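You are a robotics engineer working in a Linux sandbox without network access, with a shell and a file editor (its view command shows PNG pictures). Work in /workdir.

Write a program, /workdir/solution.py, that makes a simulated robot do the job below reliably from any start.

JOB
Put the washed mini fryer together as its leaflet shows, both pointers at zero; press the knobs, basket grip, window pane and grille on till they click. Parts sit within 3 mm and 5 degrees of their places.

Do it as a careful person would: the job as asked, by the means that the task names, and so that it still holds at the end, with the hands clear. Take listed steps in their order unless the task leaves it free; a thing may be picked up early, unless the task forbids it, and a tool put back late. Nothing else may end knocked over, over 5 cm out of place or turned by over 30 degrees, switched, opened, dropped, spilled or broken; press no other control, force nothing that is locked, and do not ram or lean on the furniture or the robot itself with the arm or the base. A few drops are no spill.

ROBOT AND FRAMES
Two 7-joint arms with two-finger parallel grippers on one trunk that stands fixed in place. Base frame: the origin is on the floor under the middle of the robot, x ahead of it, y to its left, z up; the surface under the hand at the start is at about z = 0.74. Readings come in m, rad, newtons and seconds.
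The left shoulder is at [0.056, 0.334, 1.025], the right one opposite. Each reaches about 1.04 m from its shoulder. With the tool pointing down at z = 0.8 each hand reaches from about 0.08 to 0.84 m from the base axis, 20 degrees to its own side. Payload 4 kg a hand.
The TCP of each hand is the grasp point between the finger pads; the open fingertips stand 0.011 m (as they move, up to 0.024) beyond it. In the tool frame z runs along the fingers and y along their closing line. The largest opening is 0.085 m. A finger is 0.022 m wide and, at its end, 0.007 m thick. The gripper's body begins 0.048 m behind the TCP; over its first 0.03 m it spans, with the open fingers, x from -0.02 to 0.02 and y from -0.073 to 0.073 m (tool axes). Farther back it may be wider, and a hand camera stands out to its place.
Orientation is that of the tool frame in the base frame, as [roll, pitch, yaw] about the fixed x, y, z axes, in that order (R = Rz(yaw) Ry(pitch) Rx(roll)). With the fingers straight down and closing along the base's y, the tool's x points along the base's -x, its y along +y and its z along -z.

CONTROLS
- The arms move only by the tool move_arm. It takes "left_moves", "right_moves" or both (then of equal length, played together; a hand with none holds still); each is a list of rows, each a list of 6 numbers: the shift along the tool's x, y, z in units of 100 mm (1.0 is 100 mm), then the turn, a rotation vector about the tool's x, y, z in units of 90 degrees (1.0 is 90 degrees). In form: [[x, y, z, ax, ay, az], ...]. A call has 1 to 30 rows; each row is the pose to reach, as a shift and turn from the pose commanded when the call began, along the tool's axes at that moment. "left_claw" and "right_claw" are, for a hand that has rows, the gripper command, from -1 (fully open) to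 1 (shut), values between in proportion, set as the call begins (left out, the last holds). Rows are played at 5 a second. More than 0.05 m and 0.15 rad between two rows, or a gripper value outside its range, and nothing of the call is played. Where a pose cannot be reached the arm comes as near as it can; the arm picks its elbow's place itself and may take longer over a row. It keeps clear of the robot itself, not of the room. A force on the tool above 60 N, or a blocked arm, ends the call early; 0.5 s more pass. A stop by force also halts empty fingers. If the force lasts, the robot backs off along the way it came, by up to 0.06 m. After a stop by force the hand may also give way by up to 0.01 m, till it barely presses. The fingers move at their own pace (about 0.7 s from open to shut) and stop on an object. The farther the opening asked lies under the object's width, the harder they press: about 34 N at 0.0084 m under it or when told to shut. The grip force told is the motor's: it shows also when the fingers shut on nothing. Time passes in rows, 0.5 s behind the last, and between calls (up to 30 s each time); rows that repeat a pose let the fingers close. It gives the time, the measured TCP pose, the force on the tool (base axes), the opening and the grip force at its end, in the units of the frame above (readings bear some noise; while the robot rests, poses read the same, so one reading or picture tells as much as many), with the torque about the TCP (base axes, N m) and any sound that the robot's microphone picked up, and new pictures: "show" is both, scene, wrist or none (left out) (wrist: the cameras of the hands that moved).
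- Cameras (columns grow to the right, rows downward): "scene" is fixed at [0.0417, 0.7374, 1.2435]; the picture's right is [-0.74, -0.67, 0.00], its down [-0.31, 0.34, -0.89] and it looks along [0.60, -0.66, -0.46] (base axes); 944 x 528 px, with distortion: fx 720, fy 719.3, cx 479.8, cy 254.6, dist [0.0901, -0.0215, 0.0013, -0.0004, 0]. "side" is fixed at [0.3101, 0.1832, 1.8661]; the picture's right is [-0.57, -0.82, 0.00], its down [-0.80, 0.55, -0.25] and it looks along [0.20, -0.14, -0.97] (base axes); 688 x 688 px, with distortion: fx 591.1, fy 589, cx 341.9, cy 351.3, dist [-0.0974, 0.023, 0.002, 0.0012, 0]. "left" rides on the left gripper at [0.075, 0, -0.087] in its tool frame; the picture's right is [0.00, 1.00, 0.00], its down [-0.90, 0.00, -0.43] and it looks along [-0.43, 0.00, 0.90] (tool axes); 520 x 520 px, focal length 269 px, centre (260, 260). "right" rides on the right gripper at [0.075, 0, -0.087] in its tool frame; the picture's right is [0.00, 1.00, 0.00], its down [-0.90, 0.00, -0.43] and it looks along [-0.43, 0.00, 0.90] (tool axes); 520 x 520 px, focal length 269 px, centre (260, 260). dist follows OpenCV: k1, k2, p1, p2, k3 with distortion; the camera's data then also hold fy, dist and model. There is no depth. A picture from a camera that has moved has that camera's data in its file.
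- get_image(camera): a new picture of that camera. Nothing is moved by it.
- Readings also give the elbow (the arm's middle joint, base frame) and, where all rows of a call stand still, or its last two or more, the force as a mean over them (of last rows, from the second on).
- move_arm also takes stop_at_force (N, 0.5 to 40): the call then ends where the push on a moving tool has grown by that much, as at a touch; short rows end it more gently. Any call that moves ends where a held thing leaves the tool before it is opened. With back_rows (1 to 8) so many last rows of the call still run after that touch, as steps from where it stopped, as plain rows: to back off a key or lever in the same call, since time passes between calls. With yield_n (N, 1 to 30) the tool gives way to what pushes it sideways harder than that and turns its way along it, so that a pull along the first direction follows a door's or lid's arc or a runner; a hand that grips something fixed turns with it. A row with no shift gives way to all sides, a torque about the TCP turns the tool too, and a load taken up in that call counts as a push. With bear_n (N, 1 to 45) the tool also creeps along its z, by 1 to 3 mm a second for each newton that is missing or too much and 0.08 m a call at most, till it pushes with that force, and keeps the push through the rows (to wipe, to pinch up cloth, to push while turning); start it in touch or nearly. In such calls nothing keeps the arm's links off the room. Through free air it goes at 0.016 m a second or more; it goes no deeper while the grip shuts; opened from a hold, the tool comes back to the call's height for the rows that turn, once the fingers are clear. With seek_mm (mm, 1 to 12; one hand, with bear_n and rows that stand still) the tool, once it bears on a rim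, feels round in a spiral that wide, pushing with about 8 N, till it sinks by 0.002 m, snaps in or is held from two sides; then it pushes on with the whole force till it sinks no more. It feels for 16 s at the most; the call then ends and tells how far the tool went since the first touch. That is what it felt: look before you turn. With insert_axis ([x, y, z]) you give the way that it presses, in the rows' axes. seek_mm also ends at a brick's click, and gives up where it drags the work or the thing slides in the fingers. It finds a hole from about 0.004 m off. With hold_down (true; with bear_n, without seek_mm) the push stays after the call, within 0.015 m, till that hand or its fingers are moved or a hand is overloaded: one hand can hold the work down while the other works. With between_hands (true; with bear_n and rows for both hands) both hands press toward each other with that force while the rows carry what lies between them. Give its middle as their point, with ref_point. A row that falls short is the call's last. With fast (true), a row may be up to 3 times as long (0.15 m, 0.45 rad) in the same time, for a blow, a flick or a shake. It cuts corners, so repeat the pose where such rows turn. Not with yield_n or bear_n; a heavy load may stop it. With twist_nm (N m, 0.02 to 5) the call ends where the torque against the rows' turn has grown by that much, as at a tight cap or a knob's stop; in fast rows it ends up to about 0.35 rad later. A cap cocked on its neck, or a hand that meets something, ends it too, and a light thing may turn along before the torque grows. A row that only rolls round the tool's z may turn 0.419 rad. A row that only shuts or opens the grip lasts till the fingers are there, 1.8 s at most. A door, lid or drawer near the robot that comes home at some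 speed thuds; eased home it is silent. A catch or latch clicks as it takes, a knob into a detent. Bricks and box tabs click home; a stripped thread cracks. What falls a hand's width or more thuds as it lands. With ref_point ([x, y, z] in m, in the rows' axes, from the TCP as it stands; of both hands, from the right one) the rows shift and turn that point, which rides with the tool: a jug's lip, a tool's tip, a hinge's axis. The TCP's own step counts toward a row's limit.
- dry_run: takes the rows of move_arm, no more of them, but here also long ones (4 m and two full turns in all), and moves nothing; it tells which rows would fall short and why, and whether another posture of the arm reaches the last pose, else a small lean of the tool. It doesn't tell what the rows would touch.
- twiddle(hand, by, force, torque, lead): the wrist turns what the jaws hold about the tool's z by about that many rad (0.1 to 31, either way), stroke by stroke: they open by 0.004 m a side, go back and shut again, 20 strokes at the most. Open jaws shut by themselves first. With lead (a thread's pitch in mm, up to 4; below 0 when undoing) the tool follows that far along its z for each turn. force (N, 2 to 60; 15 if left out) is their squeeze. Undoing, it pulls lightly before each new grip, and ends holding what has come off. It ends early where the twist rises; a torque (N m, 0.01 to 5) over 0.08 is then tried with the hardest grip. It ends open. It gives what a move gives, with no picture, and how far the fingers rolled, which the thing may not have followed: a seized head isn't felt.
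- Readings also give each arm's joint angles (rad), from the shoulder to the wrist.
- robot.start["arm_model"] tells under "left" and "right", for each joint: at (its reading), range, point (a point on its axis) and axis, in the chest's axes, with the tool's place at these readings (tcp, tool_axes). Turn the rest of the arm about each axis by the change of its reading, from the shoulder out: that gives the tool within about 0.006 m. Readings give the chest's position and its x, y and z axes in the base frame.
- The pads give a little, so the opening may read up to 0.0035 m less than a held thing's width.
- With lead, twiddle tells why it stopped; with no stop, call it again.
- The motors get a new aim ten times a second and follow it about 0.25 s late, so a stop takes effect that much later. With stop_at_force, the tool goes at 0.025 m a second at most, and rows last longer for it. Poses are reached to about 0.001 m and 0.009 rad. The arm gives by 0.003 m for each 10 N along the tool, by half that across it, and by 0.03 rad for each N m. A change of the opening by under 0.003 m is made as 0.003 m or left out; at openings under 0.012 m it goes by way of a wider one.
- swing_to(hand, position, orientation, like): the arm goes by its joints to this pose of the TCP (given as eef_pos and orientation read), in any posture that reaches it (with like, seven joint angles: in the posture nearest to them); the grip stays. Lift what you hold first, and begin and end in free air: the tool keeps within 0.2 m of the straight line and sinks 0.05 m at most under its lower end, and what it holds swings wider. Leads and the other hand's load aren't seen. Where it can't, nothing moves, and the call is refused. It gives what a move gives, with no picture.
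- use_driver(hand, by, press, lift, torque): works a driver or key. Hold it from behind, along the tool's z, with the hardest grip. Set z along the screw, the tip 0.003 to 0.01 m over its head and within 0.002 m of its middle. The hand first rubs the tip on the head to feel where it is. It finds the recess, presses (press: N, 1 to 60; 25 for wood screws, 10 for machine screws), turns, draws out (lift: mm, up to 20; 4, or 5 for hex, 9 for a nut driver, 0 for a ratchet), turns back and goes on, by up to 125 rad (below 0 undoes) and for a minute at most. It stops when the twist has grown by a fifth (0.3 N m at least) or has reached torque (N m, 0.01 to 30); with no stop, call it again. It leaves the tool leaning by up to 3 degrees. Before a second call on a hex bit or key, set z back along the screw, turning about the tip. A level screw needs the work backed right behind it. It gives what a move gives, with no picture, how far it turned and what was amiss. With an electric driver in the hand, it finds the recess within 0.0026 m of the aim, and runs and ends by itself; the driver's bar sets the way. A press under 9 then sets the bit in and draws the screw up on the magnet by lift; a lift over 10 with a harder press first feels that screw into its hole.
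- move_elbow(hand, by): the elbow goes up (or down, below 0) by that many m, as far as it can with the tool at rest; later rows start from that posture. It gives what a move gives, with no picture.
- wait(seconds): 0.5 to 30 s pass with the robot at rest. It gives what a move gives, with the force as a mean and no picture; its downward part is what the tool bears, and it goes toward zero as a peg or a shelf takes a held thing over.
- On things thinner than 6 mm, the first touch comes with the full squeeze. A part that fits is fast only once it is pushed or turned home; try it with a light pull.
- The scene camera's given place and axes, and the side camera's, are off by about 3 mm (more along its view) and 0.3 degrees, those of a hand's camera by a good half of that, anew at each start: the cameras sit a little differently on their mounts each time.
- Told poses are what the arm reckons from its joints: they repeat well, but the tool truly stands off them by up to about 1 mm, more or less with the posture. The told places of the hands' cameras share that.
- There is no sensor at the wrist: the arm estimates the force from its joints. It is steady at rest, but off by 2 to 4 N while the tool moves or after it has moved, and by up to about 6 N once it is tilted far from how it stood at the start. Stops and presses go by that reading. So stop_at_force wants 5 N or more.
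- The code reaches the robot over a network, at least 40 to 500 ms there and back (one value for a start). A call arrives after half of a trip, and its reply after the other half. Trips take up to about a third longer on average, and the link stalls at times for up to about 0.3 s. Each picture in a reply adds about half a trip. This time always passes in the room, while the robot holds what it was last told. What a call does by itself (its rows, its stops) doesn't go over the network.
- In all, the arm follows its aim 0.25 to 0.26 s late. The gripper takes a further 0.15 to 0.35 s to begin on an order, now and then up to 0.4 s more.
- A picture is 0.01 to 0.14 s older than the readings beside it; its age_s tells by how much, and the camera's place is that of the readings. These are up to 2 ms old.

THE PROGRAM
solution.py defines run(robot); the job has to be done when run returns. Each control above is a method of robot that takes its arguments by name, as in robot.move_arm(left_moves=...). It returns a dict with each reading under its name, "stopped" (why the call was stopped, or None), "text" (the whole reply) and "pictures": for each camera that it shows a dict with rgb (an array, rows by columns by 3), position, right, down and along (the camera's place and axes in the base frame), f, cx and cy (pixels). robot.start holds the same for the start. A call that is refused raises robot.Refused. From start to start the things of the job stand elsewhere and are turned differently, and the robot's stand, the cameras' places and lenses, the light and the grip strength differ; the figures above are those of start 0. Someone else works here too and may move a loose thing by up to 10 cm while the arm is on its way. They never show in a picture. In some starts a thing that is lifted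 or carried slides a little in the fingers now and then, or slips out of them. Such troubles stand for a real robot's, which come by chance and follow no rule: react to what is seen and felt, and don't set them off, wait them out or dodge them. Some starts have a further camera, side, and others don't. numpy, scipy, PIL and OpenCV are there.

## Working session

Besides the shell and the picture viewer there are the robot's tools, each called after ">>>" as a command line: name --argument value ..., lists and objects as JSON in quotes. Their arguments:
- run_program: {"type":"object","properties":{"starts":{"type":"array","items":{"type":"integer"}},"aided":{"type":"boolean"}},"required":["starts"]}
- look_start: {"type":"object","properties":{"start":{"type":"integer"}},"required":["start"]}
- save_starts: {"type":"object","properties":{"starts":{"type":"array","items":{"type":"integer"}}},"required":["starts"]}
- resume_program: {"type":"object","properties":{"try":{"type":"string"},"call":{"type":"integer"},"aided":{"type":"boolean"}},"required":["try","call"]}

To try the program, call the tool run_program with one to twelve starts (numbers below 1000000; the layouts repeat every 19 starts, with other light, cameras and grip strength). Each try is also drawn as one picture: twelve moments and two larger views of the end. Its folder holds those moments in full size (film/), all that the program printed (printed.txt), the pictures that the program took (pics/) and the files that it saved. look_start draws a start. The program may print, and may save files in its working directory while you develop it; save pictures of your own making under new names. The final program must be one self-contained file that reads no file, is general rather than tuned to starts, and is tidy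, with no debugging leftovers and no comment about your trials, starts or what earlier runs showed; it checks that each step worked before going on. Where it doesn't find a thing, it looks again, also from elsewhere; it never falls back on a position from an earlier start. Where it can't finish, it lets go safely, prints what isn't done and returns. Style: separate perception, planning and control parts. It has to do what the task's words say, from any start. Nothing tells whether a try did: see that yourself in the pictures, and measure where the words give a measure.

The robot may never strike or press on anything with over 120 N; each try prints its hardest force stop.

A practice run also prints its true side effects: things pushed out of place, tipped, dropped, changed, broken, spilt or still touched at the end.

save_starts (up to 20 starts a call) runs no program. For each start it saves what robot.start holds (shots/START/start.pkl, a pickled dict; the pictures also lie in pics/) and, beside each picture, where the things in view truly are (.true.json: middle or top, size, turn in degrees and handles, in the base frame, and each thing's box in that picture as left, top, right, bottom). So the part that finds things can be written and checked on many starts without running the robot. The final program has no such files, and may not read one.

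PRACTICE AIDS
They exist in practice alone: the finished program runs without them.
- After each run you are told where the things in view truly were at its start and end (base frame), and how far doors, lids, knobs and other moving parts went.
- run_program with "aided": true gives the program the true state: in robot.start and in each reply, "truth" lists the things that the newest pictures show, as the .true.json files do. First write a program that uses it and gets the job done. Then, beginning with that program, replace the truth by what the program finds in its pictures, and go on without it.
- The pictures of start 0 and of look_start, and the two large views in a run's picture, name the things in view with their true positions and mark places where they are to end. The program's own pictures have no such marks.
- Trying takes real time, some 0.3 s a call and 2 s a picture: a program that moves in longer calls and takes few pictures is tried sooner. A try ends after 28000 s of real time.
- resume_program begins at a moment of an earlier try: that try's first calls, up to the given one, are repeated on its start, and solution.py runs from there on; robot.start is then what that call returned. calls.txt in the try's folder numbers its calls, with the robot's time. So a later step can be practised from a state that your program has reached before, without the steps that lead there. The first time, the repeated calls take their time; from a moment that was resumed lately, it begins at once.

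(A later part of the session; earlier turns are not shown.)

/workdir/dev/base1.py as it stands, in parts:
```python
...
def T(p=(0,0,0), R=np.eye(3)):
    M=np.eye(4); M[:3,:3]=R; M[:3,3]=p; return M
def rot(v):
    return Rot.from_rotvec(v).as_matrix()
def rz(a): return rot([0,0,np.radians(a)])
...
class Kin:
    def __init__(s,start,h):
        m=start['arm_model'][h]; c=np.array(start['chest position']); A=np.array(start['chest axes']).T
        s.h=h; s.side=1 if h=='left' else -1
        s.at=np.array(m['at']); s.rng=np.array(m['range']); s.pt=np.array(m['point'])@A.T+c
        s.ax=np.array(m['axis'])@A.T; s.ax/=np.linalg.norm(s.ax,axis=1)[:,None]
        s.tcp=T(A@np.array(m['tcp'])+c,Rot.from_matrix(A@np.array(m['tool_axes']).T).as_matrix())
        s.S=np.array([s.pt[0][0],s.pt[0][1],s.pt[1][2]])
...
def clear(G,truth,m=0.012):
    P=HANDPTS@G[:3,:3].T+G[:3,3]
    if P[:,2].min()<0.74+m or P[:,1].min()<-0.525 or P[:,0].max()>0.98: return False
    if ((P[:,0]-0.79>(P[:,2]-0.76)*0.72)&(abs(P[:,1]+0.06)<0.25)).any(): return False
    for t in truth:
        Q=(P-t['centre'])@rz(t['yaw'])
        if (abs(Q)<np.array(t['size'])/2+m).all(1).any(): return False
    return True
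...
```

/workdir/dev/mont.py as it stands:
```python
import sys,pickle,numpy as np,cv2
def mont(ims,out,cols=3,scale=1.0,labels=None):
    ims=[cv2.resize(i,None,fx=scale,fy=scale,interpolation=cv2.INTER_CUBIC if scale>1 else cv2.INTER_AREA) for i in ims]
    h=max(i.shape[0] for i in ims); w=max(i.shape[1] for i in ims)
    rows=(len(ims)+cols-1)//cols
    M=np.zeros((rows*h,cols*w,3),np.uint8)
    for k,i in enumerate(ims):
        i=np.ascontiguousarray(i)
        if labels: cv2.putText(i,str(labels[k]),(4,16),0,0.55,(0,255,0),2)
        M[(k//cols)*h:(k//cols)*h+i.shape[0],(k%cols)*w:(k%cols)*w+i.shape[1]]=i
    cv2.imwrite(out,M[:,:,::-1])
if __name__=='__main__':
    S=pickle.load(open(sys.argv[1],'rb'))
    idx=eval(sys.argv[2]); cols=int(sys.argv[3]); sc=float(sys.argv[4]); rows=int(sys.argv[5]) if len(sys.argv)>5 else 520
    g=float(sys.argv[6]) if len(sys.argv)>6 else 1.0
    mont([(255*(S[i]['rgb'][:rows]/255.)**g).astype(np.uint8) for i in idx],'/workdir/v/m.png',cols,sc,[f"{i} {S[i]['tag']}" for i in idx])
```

>>> run_program --starts '[0]' --aided true

```text
start 0: the program ran to its end; ended at 510 s after 237 calls; force stops 0; side effects: none; picture: runs/004_start0/film.png
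truly, at the start (base frame, m): enamel oil pan middle [0.553, 0.147, 0.786], turned -85.0 degrees; heating unit middle [0.556, -0.228, 0.809], turned -84.0 degrees; small mesh basket middle [0.493, 0.341, 0.786], turned -68.0 degrees; mini fryer cover middle [0.509, -0.413, 0.767], turned -84.0 degrees; grease filter pad middle [0.776, 0.225, 0.756], turned -108.0 degrees; charcoal filter pad middle [0.81, 0.335, 0.756], turned -108.0 degrees; pointer knob middle [0.701, 0.217, 0.748], turned -96.0 degrees; pointer knob middle [0.699, 0.125, 0.748], turned -97.0 degrees; basket grip middle [0.651, 0.302, 0.749], turned 178.0 degrees; window pane middle [0.713, -0.368, 0.746], turned -71.0 degrees; vent grille middle [0.89, -0.376, 0.746], turned -71.0 degrees; mini fryer housing middle [0.603, -0.05, 0.803], turned -90.0 degrees; golden spring roll middle [0.546, 0.495, 0.755], turned -3.0 degrees; golden spring roll middle [0.543, 0.543, 0.755], turned 2.0 degrees; small nugget middle [0.641, 0.503, 0.754], turned 4.0 degrees
truly, at the end (base frame, m): enamel oil pan middle [0.475, 0.178, 0.786], turned -84.0 degrees; heating unit middle [0.556, -0.228, 0.809], turned -84.0 degrees; small mesh basket middle [0.493, 0.341, 0.786], turned -68.0 degrees; mini fryer cover middle [0.509, -0.413, 0.767], turned -84.0 degrees; grease filter pad middle [0.776, 0.225, 0.756], turned -108.0 degrees; charcoal filter pad middle [0.81, 0.335, 0.756], turned -108.0 degrees; pointer knob middle [0.701, 0.217, 0.748], turned -96.0 degrees; pointer knob middle [0.699, 0.125, 0.748], turned -97.0 degrees; basket grip middle [0.651, 0.302, 0.749], turned 178.0 degrees; window pane middle [0.713, -0.368, 0.746], turned -71.0 degrees; vent grille middle [0.89, -0.376, 0.746], turned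 -71.0 degrees; drying board middle [0.793, 0.28, 0.746], turned -108.0 degrees; small nugget middle [0.709, 0.503, 0.754], turned -3.0 degrees; dip cup cap middle [0.816, 0.517, 0.745], turned -90.0 degrees; small nugget middle [0.641, 0.503, 0.754], turned 4.0 degrees; small nugget middle [0.709, 0.567, 0.754], turned 12.0 degrees
] q [ 0.3  1.   0.1  0.6 -0.   1.6 -1.8] 
go l [0.701 0.165 0.857] e [-0.2  0.   0.3] 0.4 t 459.5 sw -1 elb [0.41 0.25 1.24] q [ 0.3  1.   0.   0.8 -0.   1.3 -1.8] 
go l [0.701 0.165 0.97 ] e [-0.5 -0.  -0.6] 0.1 t 461.1 sw -1 elb [0.4  0.25 1.26] q [ 0.3  1.   0.   0.5 -0.   1.6 -1.8] 
swing l [0.686 0.251 0.97 ] e [0.3 0.2 0.1] 0.3 t 464.3 sw 0 elb [0.36 0.41 1.31] q [-0.2  0.8 -0.   1.1 -0.8  1.3 -1.1] 
go l [0.686 0.251 0.863] e [-0.7 -0.5 -0.6] 0.2 t 465.6 sw 1 elb [0.4  0.42 1.26] q [-0.2  1.  -0.   1.2 -0.8  1.2 -0.9] 
go l [0.685 0.25  0.97 ] e [ 0.2 -0.8  0.3] 0.4 t 467.1 sw 0 elb [0.36 0.41 1.31] q [-0.2  0.8 -0.   1.1 -0.8  1.3 -1.1] 
swing l [0.649 0.217 0.97 ] e [ 0.1  0.2 -0.5] 0.1 t 470.6 sw 0 elb [0.34 0.28 1.33] q [ 0.2  0.8 -0.   1.   0.   1.4 -0.2] 
go l [0.649 0.217 0.857] e [ 0.1  0.2 -0.2] 0.1 t 471.9 sw 0 elb [0.37 0.28 1.3 ] q [ 0.2  0.9 -0.   1.2  0.   1.1 -0.2] 
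go l [0.649 0.217 0.97 ] e [ 0.3 -0.5  0.5] 0.0 t 473.4 sw 0 elb [0.34 0.28 1.33] q [ 0.2  0.8 -0.   1.   0.   1.4 -0.2] 
swing l [0.713 0.305 0.97 ] e [-0.5 -0.2 -0.2] 0.2 t 476.1 sw 1 elb [0.3  0.35 1.37] q [-0.   0.6 -0.   1.4 -0.2  0.8  0.5] 
go l [0.713 0.305 0.797] e [ 0.5  0.  -0.1] 0.3 t 477.7 sw 4 elb [0.37 0.36 1.3 ] q [-0.1  0.8 -0.1  1.5 -0.2  0.3  0.5] 
go l [0.714 0.305 0.97 ] e [-0.8 -0.2  0.1] 0.1 t 479.4 sw 1 elb [0.3  0.35 1.37] q [-0.   0.6 -0.   1.4 -0.2  0.8  0.4] 
swing l [0.766 0.232 0.97 ] e [-0.1  0.1  0.2] 0.3 t 486.3 sw -1 elb [0.36 0.3  1.32] q [ 0.1  0.8  0.   1.  -0.1  1.  -1.6] 
go l [0.766 0.232 0.828] e [-0.3 -0.6 -0.6] 0.3 t 487.9 sw -1 elb [0.39 0.3  1.28] q [ 0.1  0.9  0.   1.2 -0.1  0.7 -1.6] 
go l [0.765 0.232 0.97 ] e [ 0.3 -0.2 -0.5] 0.0 t 489.8 sw -2 elb [0.36 0.3  1.32] q [ 0.1  0.8  0.   1.  -0.1  1.1 -1.6] 
swing l [0.754 0.287 0.97 ] e [-0.2 -0.4  0. ] 0.2 t 493.2 sw 2 elb [0.36 0.43 1.3 ] q [-0.3  0.8 -0.   1.2 -1.   1.1 -0.8] 
go l [0.754 0.287 0.838] e [0.2 0.2 0.3] 0.1 t 494.6 sw 4 elb [0.4  0.45 1.24] q [-0.3  1.  -0.1  1.3 -1.1  0.9 -0.6] 
go l [0.754 0.287 0.97 ] e [-0.7 -0.  -0.2] 0.3 t 496.1 sw 1 elb [0.36 0.42 1.3 ] q [-0.3  0.8 -0.   1.2 -1.   1.1 -0.8] 
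swing l [0.778 0.29  0.97 ] e [ 0.1 -0.   0.2] 0.2 t 506.8 sw 1 elb [0.3  0.32 1.37] q [ 0.1  0.6 -0.   1.6  0.4  0.2  2.5] 
go l [0.778 0.29  0.845] e [-0.7  0.7 -0. ] 0.2 t 508.1 sw -7 elb [0.37 0.28 1.31] q [ 0.2  0.8  0.2  1.7  0.3 -0.1  2.6] 
go l [0.778 0.29  1.   ] e [ 0.2 -0.1 -0.3] 0.2 t 509.9 sw 2 elb [0.29 0.33 1.38] q [ 0.   0.6 -0.1  1.5  0.4  0.3  2.6]
```

```bash
cd /workdir; grep -c . runs/004_start0/printed.txt; grep -E "stopped|refused" runs/004_start0/printed.txt | cut -c1-250 | head; python3 dev/mont.py runs/004_start0/shots.pkl "range(0,20)" 4 0.95 320 0.65
```

```text
190
```

View /workdir/v/m.png

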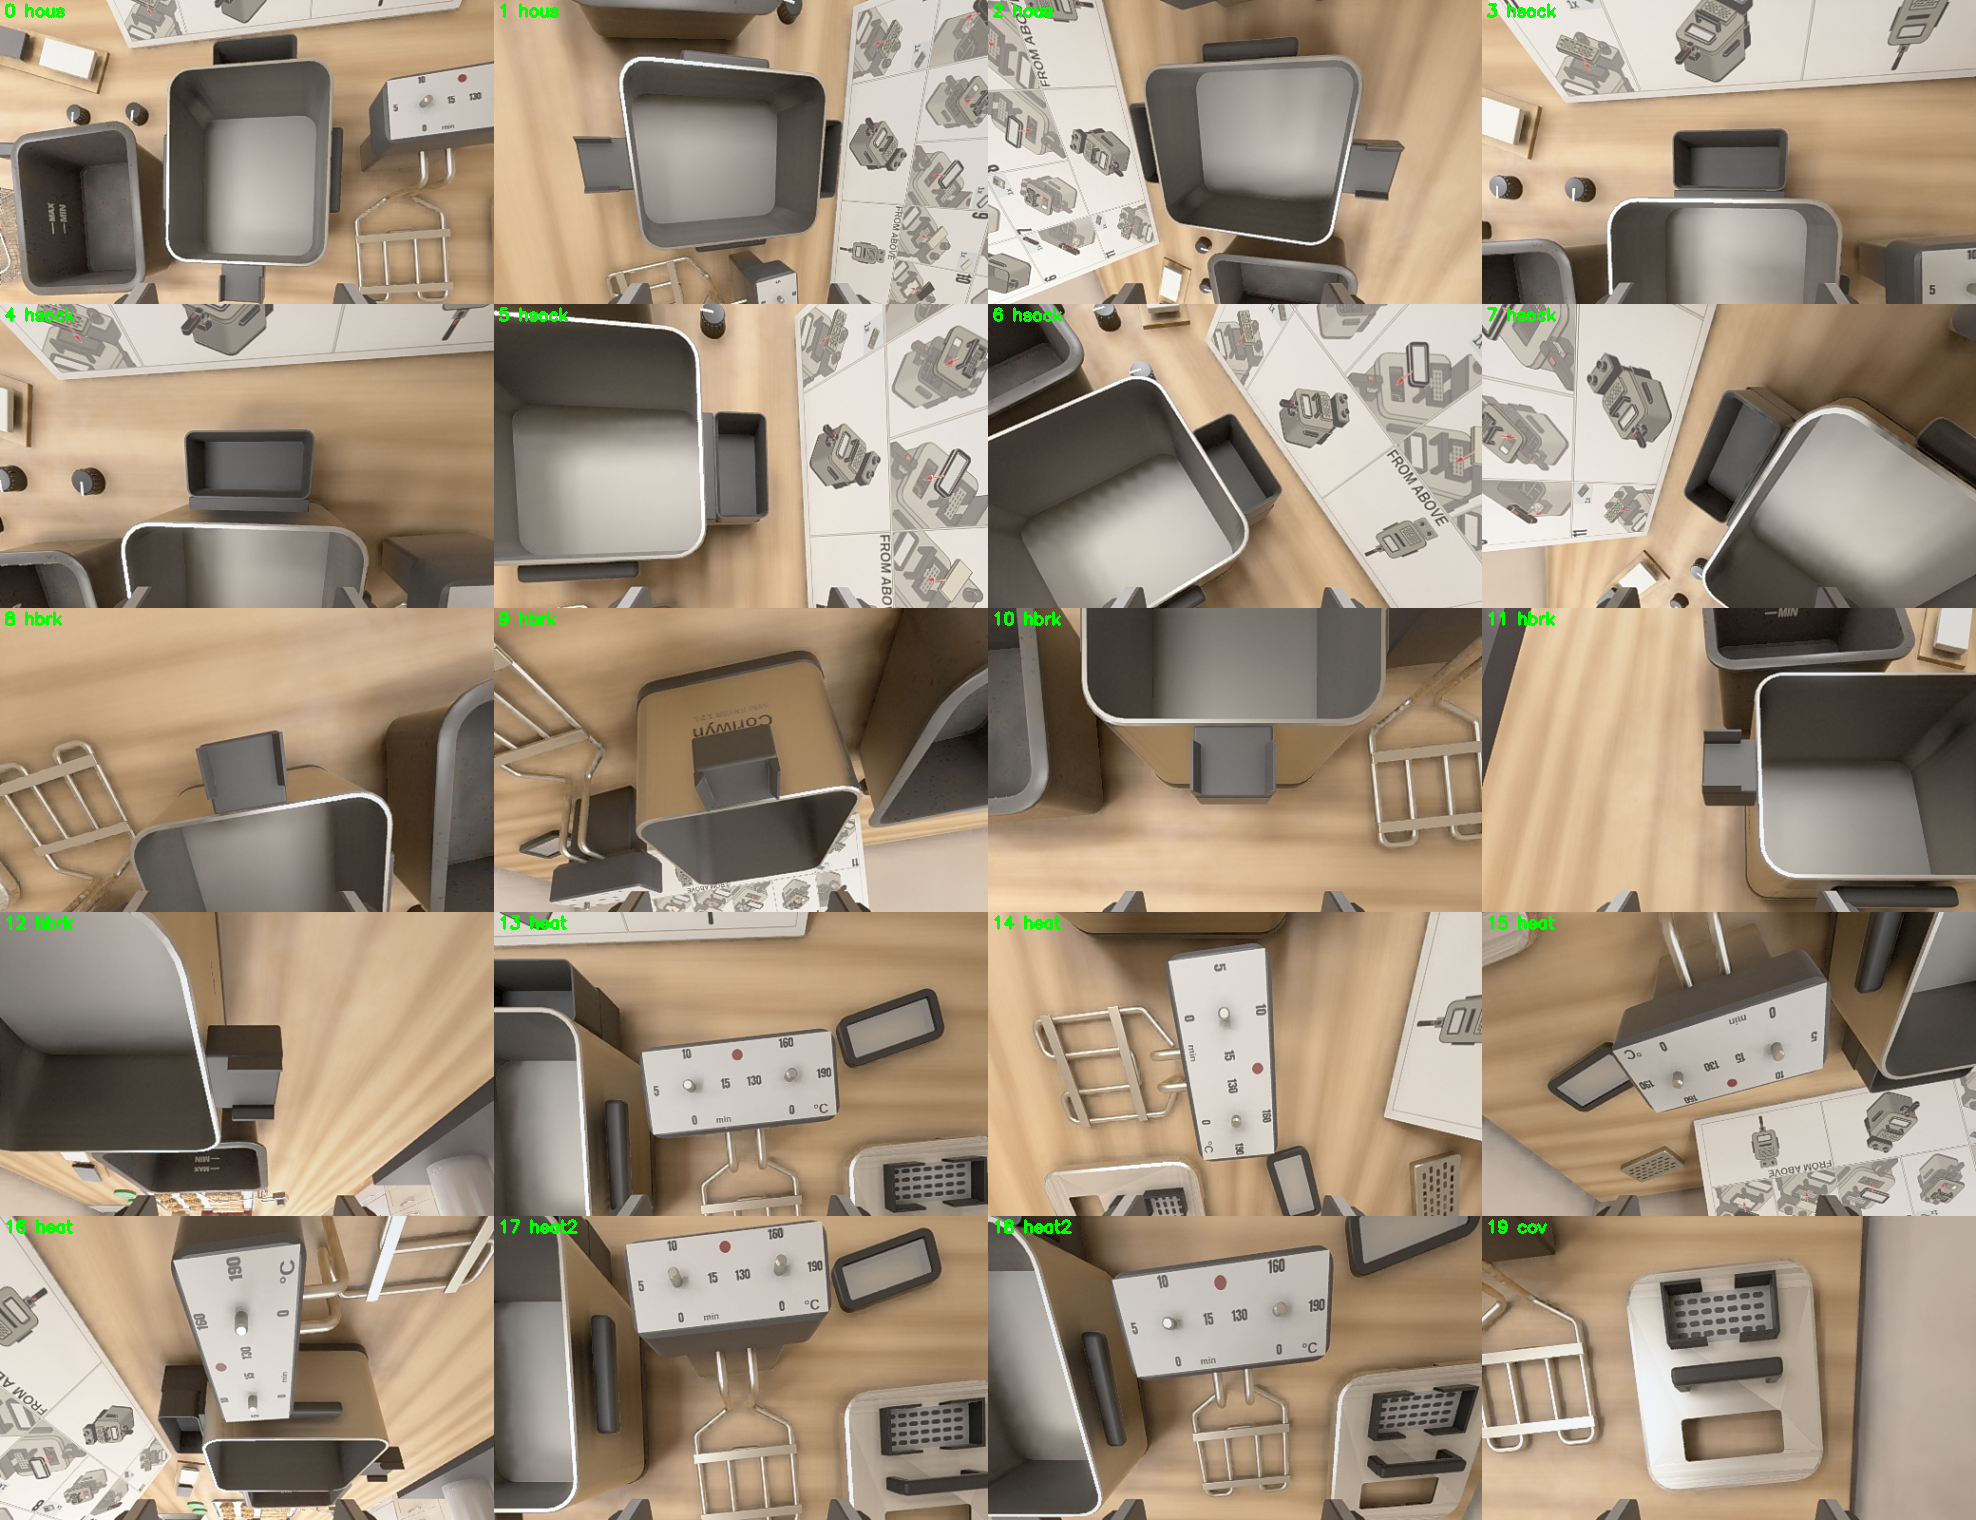

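```bash
cd /workdir; python3 dev/mont.py runs/004_start0/shots.pkl "range(20,len(S))" 5 0.76 320 0.8
```

```text
(no output)
```

View /workdir/v/m.png

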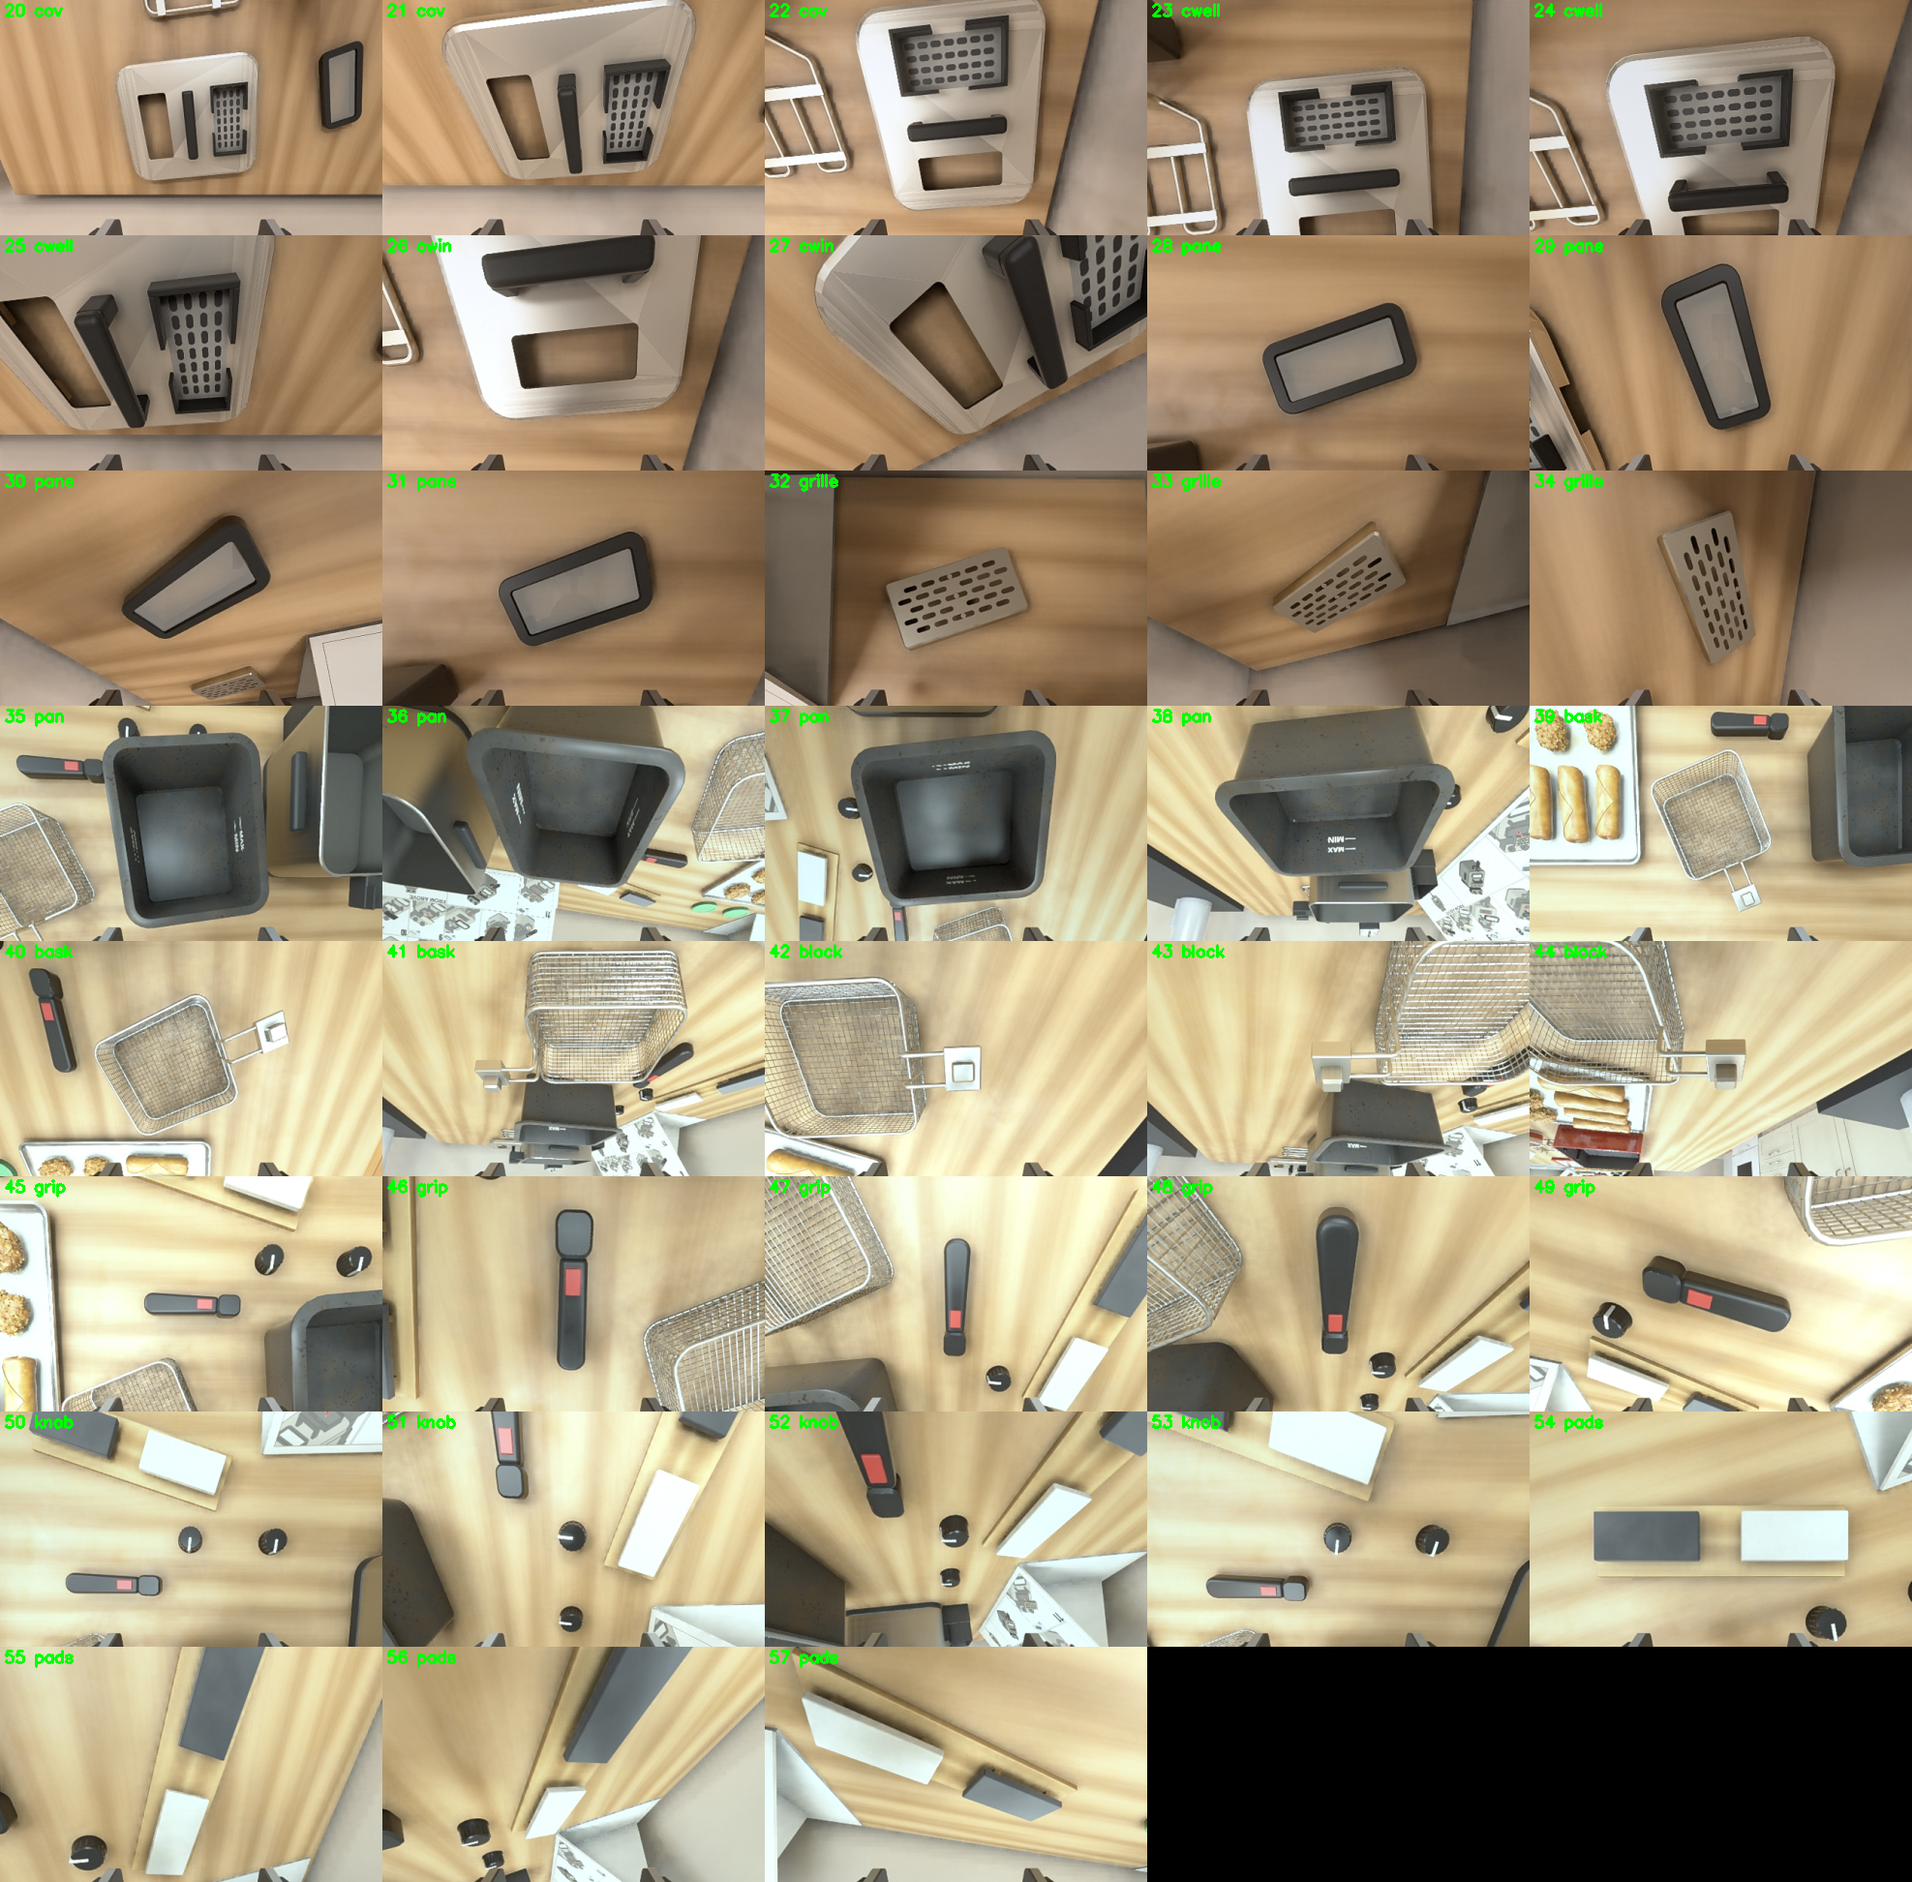

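```bash
cd /workdir/dev; cat > ba.py <<'E'
from base1 import *
import cv2,sys
from scipy.optimize import least_squares
S=pickle.load(open(sys.argv[1],'rb'))
def camT(p): return T(p['position'],np.column_stack([p['right'],p['down'],p['along']]))
sift=cv2.SIFT_create(contrastThreshold=0.02)
out={}
for hand in('right','left'):
    I=[i for i,p in enumerate(S) if p['cam']==hand]
    F={}
    for i in I:
        g=cv2.cvtColor(S[i]['rgb'],cv2.COLOR_RGB2GRAY); m=np.zeros_like(g); m[:290]=255
        k,d=sift.detectAndCompute(g,m); F[i]=(np.array([x.pt for x in k])+0.25,d)
    pairs=[]
    def rays(i,uv): return np.column_stack([(uv-260)/S[i]['f'],np.ones(len(uv))])
    def err(Ta,Tb,ra,rb):
        a=ra@Ta[:3,:3].T; b=rb@Tb[:3,:3].T; a/=np.linalg.norm(a,axis=1)[:,None]; b/=np.linalg.norm(b,axis=1)[:,None]
        n=np.cross(a,b); s=np.linalg.norm(n,axis=1); return (n@(Tb[:3,3]-Ta[:3,3]))/s,s
    for i in I:
        for j in I:
            if j<=i or F[i][1] is None or F[j][1] is None or len(F[j][0])<3: continue
            mm=[a for a,b in cv2.BFMatcher().knnMatch(F[i][1],F[j][1],k=2) if a.distance<0.7*b.distance]
            if len(mm)<5: continue
            ra=rays(i,F[i][0][[m.queryIdx for m in mm]]); rb=rays(j,F[j][0][[m.trainIdx for m in mm]])
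            e,s=err(camT(S[i]),camT(S[j]),ra,rb); ok=(abs(e)<0.008)&(s>0.1)
            if ok.sum()>=5: pairs.append((i,j,ra[ok],rb[ok]))
    print(hand,len(pairs),sum(len(p[2]) for p in pairs))
    def poses(x,pv):
        H=T(x[:3]*1e-3,rot(x[3:6]*1e-3)); return {i:T(x[6+6*n:9+6*n]*1e-3*pv)@camT(S[i])@H@T(R=rot(x[9+6*n:12+6*n]*1e-3*pv)) for n,i in enumerate(I)}
    for pv in(0,1):
        def res(x):
            P=poses(x,pv); r=np.concatenate([err(P[i],P[j],ra,rb)[0] for i,j,ra,rb in pairs])/0.0003
            r=np.sign(r)*np.sqrt(np.log1p(r*r))
            return np.concatenate([r,x[:3]/2,x[3:6]/3,(x[6:].reshape(-1,6)/[.3,.3,.3,1,1,1]).ravel()])
        x=least_squares(res,np.zeros(6+6*len(I)) if pv==0 else x).x
        P=poses(x,pv); r=np.concatenate([err(P[i],P[j],ra,rb)[0] for i,j,ra,rb in pairs])
        print(pv,x[:6],'med',np.median(abs(r))*1000,x[6:].reshape(-1,6).std(0))
    out.update(P)
pickle.dump(out,open(sys.argv[1].replace('shots','cams'),'wb'))
E
time python3 ba.py ../runs/004_start0/shots.pkl
```

```text
right 122 2892
0 [ 0.4929  0.3799 -2.7214 -1.1594 -0.7602  0.4431] med 0.3542022635393454 [0. 0. 0. 0. 0. 0.]
1 [ 0.6342  0.4483 -2.3729 -0.9325 -1.1009  0.9649] med 0.21778243356217925 [0.1467 0.1164 0.114  0.3594 0.3856 0.2446]
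left 36 332
0 [ 0.4685 -1.0445 -3.651   0.1641 -0.5868  1.5907] med 0.9757666262004115 [0. 0. 0. 0. 0. 0.]
1 [ 0.3491 -0.769  -3.7012  1.3706  0.066   1.3674] med 0.8010940848401296 [0.1139 0.1148 0.085  0.4538 0.272  0.4178]
real	0m55.864s
user	1m10.337s
sys	0m0.556s
```

```bash
cd /workdir/dev; cat > geo.py <<'E'
from base1 import *
import cv2
from mont import mont
S=pickle.load(open('/workdir/runs/004_start0/shots.pkl','rb')); C=pickle.load(open('/workdir/runs/004_start0/cams.pkl','rb'))
def frame(x,y,yaw,z=0.74): return T([x,y,z],rz(yaw))
FR=dict(hous=frame(.6,-.05,0),heat=frame(.556,-.228,6),cov=frame(.509,-.413,6),pane=frame(.713,-.368,19),gril=frame(.89,-.376,19),pan=frame(.553,.147,5),bask=frame(.493,.341,22),grip=frame(.651,.302,268),knob=frame(.701,.217,-6),pad=frame(.776,.225,-18))
def proj(i,P):
    M=C[i]; Q=(P-M[:3,3])@M[:3,:3]; return Q[...,:2]/Q[...,2:]*S[i]['f']+259.5
def plane(i,F,ax,val,r1,r2,sc,g=0.7):
    """ax: axis held at val (mm); picture: columns r1, rows r2 (upwards)"""
    a=np.arange(r1[0],r1[1],1/sc); b=np.arange(r2[1],r2[0],-1/sc); A,B=np.meshgrid(a,b); V=np.full_like(A,val)
    P=np.stack({'z':[A,B,V],'y':[A,V,B],'x':[V,A,B]}[ax],-1)*1e-3@F[:3,:3].T+F[:3,3]
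    uv=proj(i,P).astype(np.float32); im=cv2.remap(S[i]['rgb'],uv[...,0],uv[...,1],cv2.INTER_CUBIC)
    im=(255*(im/255.)**g).astype(np.uint8); o=im.copy()
    for x in range(int(np.ceil(r1[0]/10))*10,r1[1],10):
        c=int(round((x-r1[0])*sc)); cv2.line(o,(c,0),(c,im.shape[0]),(0,255,255),1); cv2.putText(im,str(x),(c+1,im.shape[0]-3),0,0.38,(255,0,0),1) if sc>=3.5 or x%20==0 else 0
    for y in range(int(np.ceil(r2[0]/10))*10,r2[1],10):
        c=int(round((r2[1]-y)*sc)); cv2.line(o,(0,c),(im.shape[1],c),(0,255,255),1); cv2.putText(im,str(y),(1,c-2),0,0.38,(255,0,0),1)
    return cv2.addWeighted(im,0.75,o,0.25,0)
def show(ims,cols,labels=None): mont(ims,'/workdir/v/m.png',cols,1,labels)
E
cat > t3.py <<'E'
from geo import *
H=FR['hous']
show([plane(i,H,'z',127,(-140,145),(-95,95),3) for i in (0,1)]+[plane(i,H,'z',90,(85,150),(-48,47),6) for i in (3,4)],2)
ims=[plane(i,H,'z',127,(-140,145),(-95,95),2.3) for i in (0,1,2)]
r2=[plane(i,H,'z',90,(85,150),(-45,45),4.9) for i in (3,4,5,6,7)]
a=np.hstack(ims); b=np.hstack(r2); M=np.zeros((a.shape[0]+b.shape[0],max(a.shape[1],b.shape[1]),3),np.uint8); M[:a.shape[0],:a.shape[1]]=a; M[a.shape[0]:,:b.shape[1]]=b
cv2.imwrite('/workdir/v/m.png',M[...,::-1])
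E
python3 t3.py
```

```text
(no output)
```

View /workdir/v/m.png

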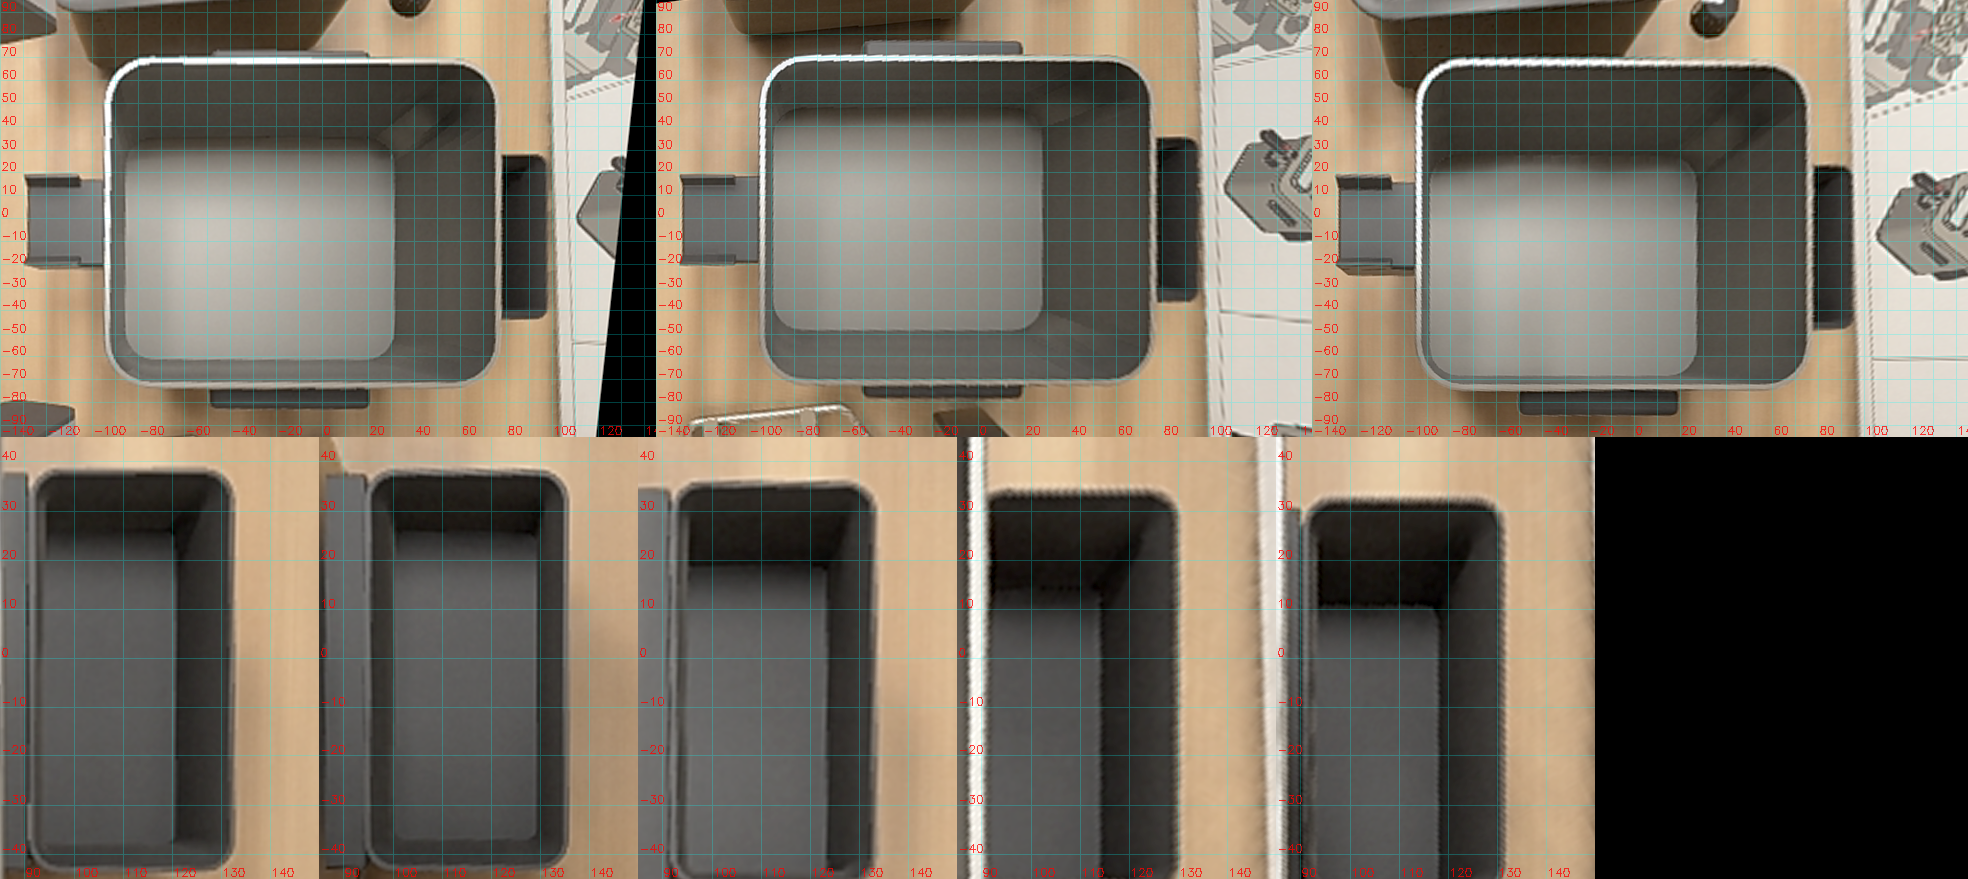

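```bash
cd /workdir/dev; cat >> geo.py <<'E'
from scipy.optimize import least_squares
from scipy.ndimage import map_coordinates
def rr(cx,cy,z,lx,ly,r,n=14,sides='fblr'):
    """points & outward normals of a rounded rectangle (mm)"""
    P=[];N=[]; t=(np.arange(n)+.5)/n*2-1; a=lx/2-r; b=ly/2-r
    for s,(dx,dy) in zip('fblr',((-1,0),(1,0),(0,1),(0,-1))):
        if s in sides and (a>0.5 or b>0.5):
            for u in t: P.append([cx+(dx*lx/2 if dx else u*a),cy+(dy*ly/2 if dy else u*b),z]); N.append([dx,dy,0])
    for sx,k1 in((-1,'f'),(1,'b')):
        for sy,k2 in((1,'l'),(-1,'r')):
            if k1 in sides and k2 in sides:
                for an in np.radians([15,45,75]): P.append([cx+sx*(a+r*np.cos(an)),cy+sy*(b+r*np.sin(an)),z]); N.append([sx*np.cos(an),sy*np.sin(an),0])
    return np.array(P,float),np.array(N,float)
_G={}
def img(i,s=0.6):
    if (i,s) not in _G: _G[i,s]=cv2.GaussianBlur((S[i]['rgb']/255.).astype(np.float32)**0.6,(0,0),s)
    return _G[i,s]
def pn(i,F,P,N):
    W=P*1e-3@F[:3,:3].T+F[:3,3]; t=np.cross(N,[0,0,1])@F[:3,:3].T; uv=proj(i,W); d=proj(i,W+t*1e-4)-uv; d/=np.linalg.norm(d,axis=1)[:,None]
    n=np.column_stack([d[:,1],-d[:,0]]); o=proj(i,W+N@F[:3,:3].T*1e-4)-uv; n*=np.sign((n*o).sum(1))[:,None]
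    return uv,n
def search(i,uv,n,R,pol=0):
    s=np.arange(-R-.5,R+.51,.25); Q=(uv[:,None]+n[:,None]*s[None,:,None]).astype(np.float32)
    v=cv2.remap(img(i),Q[...,0],Q[...,1],cv2.INTER_CUBIC); g=v[:,4:]-v[:,:-4]; s=s[2:-2]
    m=np.linalg.norm(g,axis=2)
    if pol: m=m*(g.sum(2)*pol>0)
    k=(m*np.exp(-.5*(s/R)**2)).argmax(1); k=np.clip(k,1,len(s)-2); j=np.arange(len(k)); a,b,c=m[j,k-1],m[j,k],m[j,k+1]
    off=s[k]+.25*np.clip(.5*(a-c)/np.minimum(a-2*b+c,-1e-9),-1,1)
    ok=(b>0.015)&(uv[:,0]>3)&(uv[:,0]<516)&(uv[:,1]>3)&(uv[:,1]<295)
    return uv+n*off[:,None],ok
def fit(name,F,views,p0,fix=(),pol=0,sides='fblr',Rs=(8,6,4,3,2,1.5,1.5),yaw=0):
    keys=['cx','cy','z','lx','ly','r','yaw']; p=np.array(list(p0)+[yaw],float); fr=[k for k in range(7) if keys[k] not in fix]
    def curve(p):
        P,N=rr(0,0,*p[2:6],sides=sides); R=rz(p[6]); return P@R.T+[p[0],p[1],0],N@R.T
    for R in Rs:
        obs=[]
        for i in views:
            uv,n=pn(i,F,*curve(p)); e,ok=search(i,uv,n,R,pol); obs.append((i,e,n,ok))
        def res(x):
            q=p.copy(); q[fr]=x; P,N=curve(q); W=P*1e-3@F[:3,:3].T+F[:3,3]
            return np.concatenate([((proj(i,W)-e)*n).sum(1)[ok] for i,e,n,ok in obs]+[(x-p[fr])*0.01])
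        o=least_squares(res,p[fr],loss='cauchy',f_scale=max(.4,R/4)); p[fr]=o.x
    print('%-12s'%name,' '.join('%s %.2f'%(k,v) for k,v in zip(keys,p)),'med %.2f'%np.median(abs(o.fun)),'inl %.2f'%np.mean(abs(o.fun)<.7))
    CUR.append((F,curve(p)[0],name)); return p
CUR=[]
def over(views,cols,sc=2,size=(330,260),g=.7,cur=None):
    ims=[]; cur=cur or CUR
    for i in views:
        U=np.vstack([proj(i,P*1e-3@F[:3,:3].T+F[:3,3]) for F,P,n in cur]); c=np.clip((U.min(0)+U.max(0))/2,np.array(size)/2,np.array([520,330])-np.array(size)/2).astype(int)-np.array(size)//2
        im=S[i]['rgb'][c[1]:c[1]+size[1],c[0]:c[0]+size[0]]; im=cv2.resize((255*(im/255.)**g).astype(np.uint8),None,fx=sc,fy=sc,interpolation=cv2.INTER_CUBIC)
        for u in (U-c+.5)*sc-.5: cv2.circle(im,(int(round(u[0]*4)),int(round(u[1]*4))),4,(0,255,0),-1,cv2.LINE_AA,2)
        ims.append(im)
    show(ims,cols,list(views))
E
cat > t3.py <<'E'
from geo import *
H=FR['hous']
v=[0,1,2,3,4,5,6,7,8,9,10,11,12]
fit('rim in',H,v,(-10,0,112,178,148,18),pol=1)
fit('rim out',H,v,(-10,0,112,184,154,20),Rs=(3,2,1.5,1.5))
fit('sock out',H,[0,3,4,5,6,7],(114,0,75,44,86,5),pol=1,sides='blr',fix=('lx',))
fit('sock out',H,[3,4,5],(114,0,75,44,86,5),pol=1)
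fit('sock in',H,[3,4,5],(114,0,75,41,83,4),pol=1,Rs=(2,1.5,1.5))
over([3,4,5,0,9,11],3)
H=FR['heat']; CUR.clear()
fit('panel',H,[13,14,15,16,17,18],(82,0,128,50,108,1),pol=-1,fix=('r',))
H=FR['cov']
v=[19,20,21,22,23,24,25,26,27]
fit('window',H,v,(-48,0,20,40,90,4),pol=1)
fit('well out',H,v,(46,0,38,48,92,1),pol=1,fix=('r',))
fit('handle',H,v,(-8,0,50,14,84,3),pol=1)
fit('outline',H,v,(0,0,8,188,158,22))
H=FR['pane']
fit('pane out',H,[28,29,30,31],(0,0,10,50,100,9),pol=1)
fit('pane in',H,[28,29,30,31],(0,0,13,34,84,4),pol=-1)
H=FR['gril']
fit('gril out',H,[32,33,34],(0,0,11,52,96,3),Rs=(4,3,2,1.5))
H=FR['pan']
fit('pan out',H,[35,36,37,38],(0,0,90,188,158,22),pol=1)
fit('pan in',H,[35,36,37,38],(0,0,90,164,134,12),pol=1,Rs=(4,3,2,1.5))
H=FR['pad']
fit('pad',H,[50,51,52,53,54,55,56,57],(0,0,20,38,82,1),fix=('r',),Rs=(4,3,2,1.5))
fit('pad2',H,[54,55,56,57],(0,115,20,38,82,1),fix=('r',),Rs=(4,3,2,1.5))
E
python3 t3.py
```

```text
rim in       cx -6.57 cy -0.59 z 119.52 lx 173.45 ly 143.25 r 19.05 yaw -0.07 med 0.20 inl 0.90
rim out      cx -12.11 cy -1.78 z 119.45 lx 184.53 ly 145.62 r 19.53 yaw 0.05 med 0.29 inl 0.79
sock out     cx 115.31 cy -0.56 z 74.61 lx 44.00 ly 87.15 r 4.62 yaw 0.08 med 0.28 inl 0.78
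sock out     cx 115.25 cy -0.64 z 74.49 lx 43.05 ly 86.99 r 6.06 yaw -0.07 med 0.18 inl 0.86
sock in      cx 115.26 cy 0.59 z 74.31 lx 43.08 ly 84.64 r 5.93 yaw -0.05 med 0.21 inl 0.86
panel        cx 81.79 cy -0.08 z 128.06 lx 46.00 ly 105.86 r 1.00 yaw 0.03 med 0.13 inl 0.98
window       cx -48.18 cy 0.13 z 22.21 lx 37.57 ly 87.29 r 4.19 yaw -0.44 med 0.15 inl 0.99
well out     cx 51.37 cy -0.58 z 36.61 lx 45.77 ly 89.52 r 1.00 yaw -0.44 med 0.19 inl 0.89
handle       cx -8.23 cy 0.13 z 51.64 lx 5.82 ly 82.65 r -7.65 yaw -0.76 med 0.43 inl 0.63
outline      cx -0.43 cy -0.10 z 20.74 lx 185.43 ly 155.78 r 25.73 yaw -0.45 med 0.21 inl 0.88
pane out     cx 0.16 cy -0.50 z 11.52 lx 49.76 ly 99.72 r 11.16 yaw -0.22 med 0.24 inl 0.66
pane in      cx 0.19 cy -0.39 z 10.40 lx 32.05 ly 81.90 r 2.54 yaw -0.29 med 0.27 inl 0.63
gril out     cx -0.80 cy -0.13 z 10.46 lx 50.63 ly 94.54 r 3.28 yaw 0.22 med 0.32 inl 0.86
pan out      cx -0.86 cy -0.36 z 90.55 lx 187.90 ly 158.18 r 26.42 yaw 0.15 med 0.20 inl 0.86Traceback (most recent call last):
  File "/workdir/dev/t3.py", line 25, in <module>
    fit('pan in',H,[35,36,37,38],(0,0,90,164,134,12),pol=1,Rs=(4,3,2,1.5))
    ~~~^^^^^^^^^^^^^^^^^^^^^^^^^^^^^^^^^^^^^^^^^^^^^^^^^^^^^^^^^^^^^^^^^^^
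  File "/workdir/dev/geo.py", line 62, in fit
    o=least_squares(res,p[fr],loss='cauchy',f_scale=max(.4,R/4)); p[fr]=o.x
    return func(*args, **kwargs)
    result = trf(vector_fun.fun, vector_fun.jac, x0, f0, J0, lb, ub, ftol, xtol,
                 gtol, max_nfev, x_scale, loss_function, tr_solver,
                 tr_options.copy(), verbose, callback=callback_wrapped)
    return trf_no_bounds(
        fun, jac, x0, f0, J0, ftol, xtol, gtol, max_nfev, x_scale,
        loss_function, tr_solver, tr_options, verbose, callback=callback)
    f_new = fun(x_new)
    self._update_fun()
    ~~~~~~~~~~~~~~~~^^
    self.f = self.fun_wrapped(xp_copy(self.x))
             ~~~~~~~~~~~~~~~~^^^^^^^^^^^^^^^^^
    return np.atleast_1d(self.fun(x))
                         ~~~~~~~~^^^
    return self.f(x, *self.args, **self.kwargs)
           ~~~~~~^^^^^^^^^^^^^^^^^^^^^^^^^^^^^^
  File "/workdir/dev/geo.py", line 61, in res
    return np.concatenate([((proj(i,W)-e)*n).sum(1)[ok] for i,e,n,ok in obs]+[(x-p[fr])*0.01])
                             ~~~~~~~~~^~
ValueError: operands could not be broadcast together with shapes (12,2) (68,2) 
```

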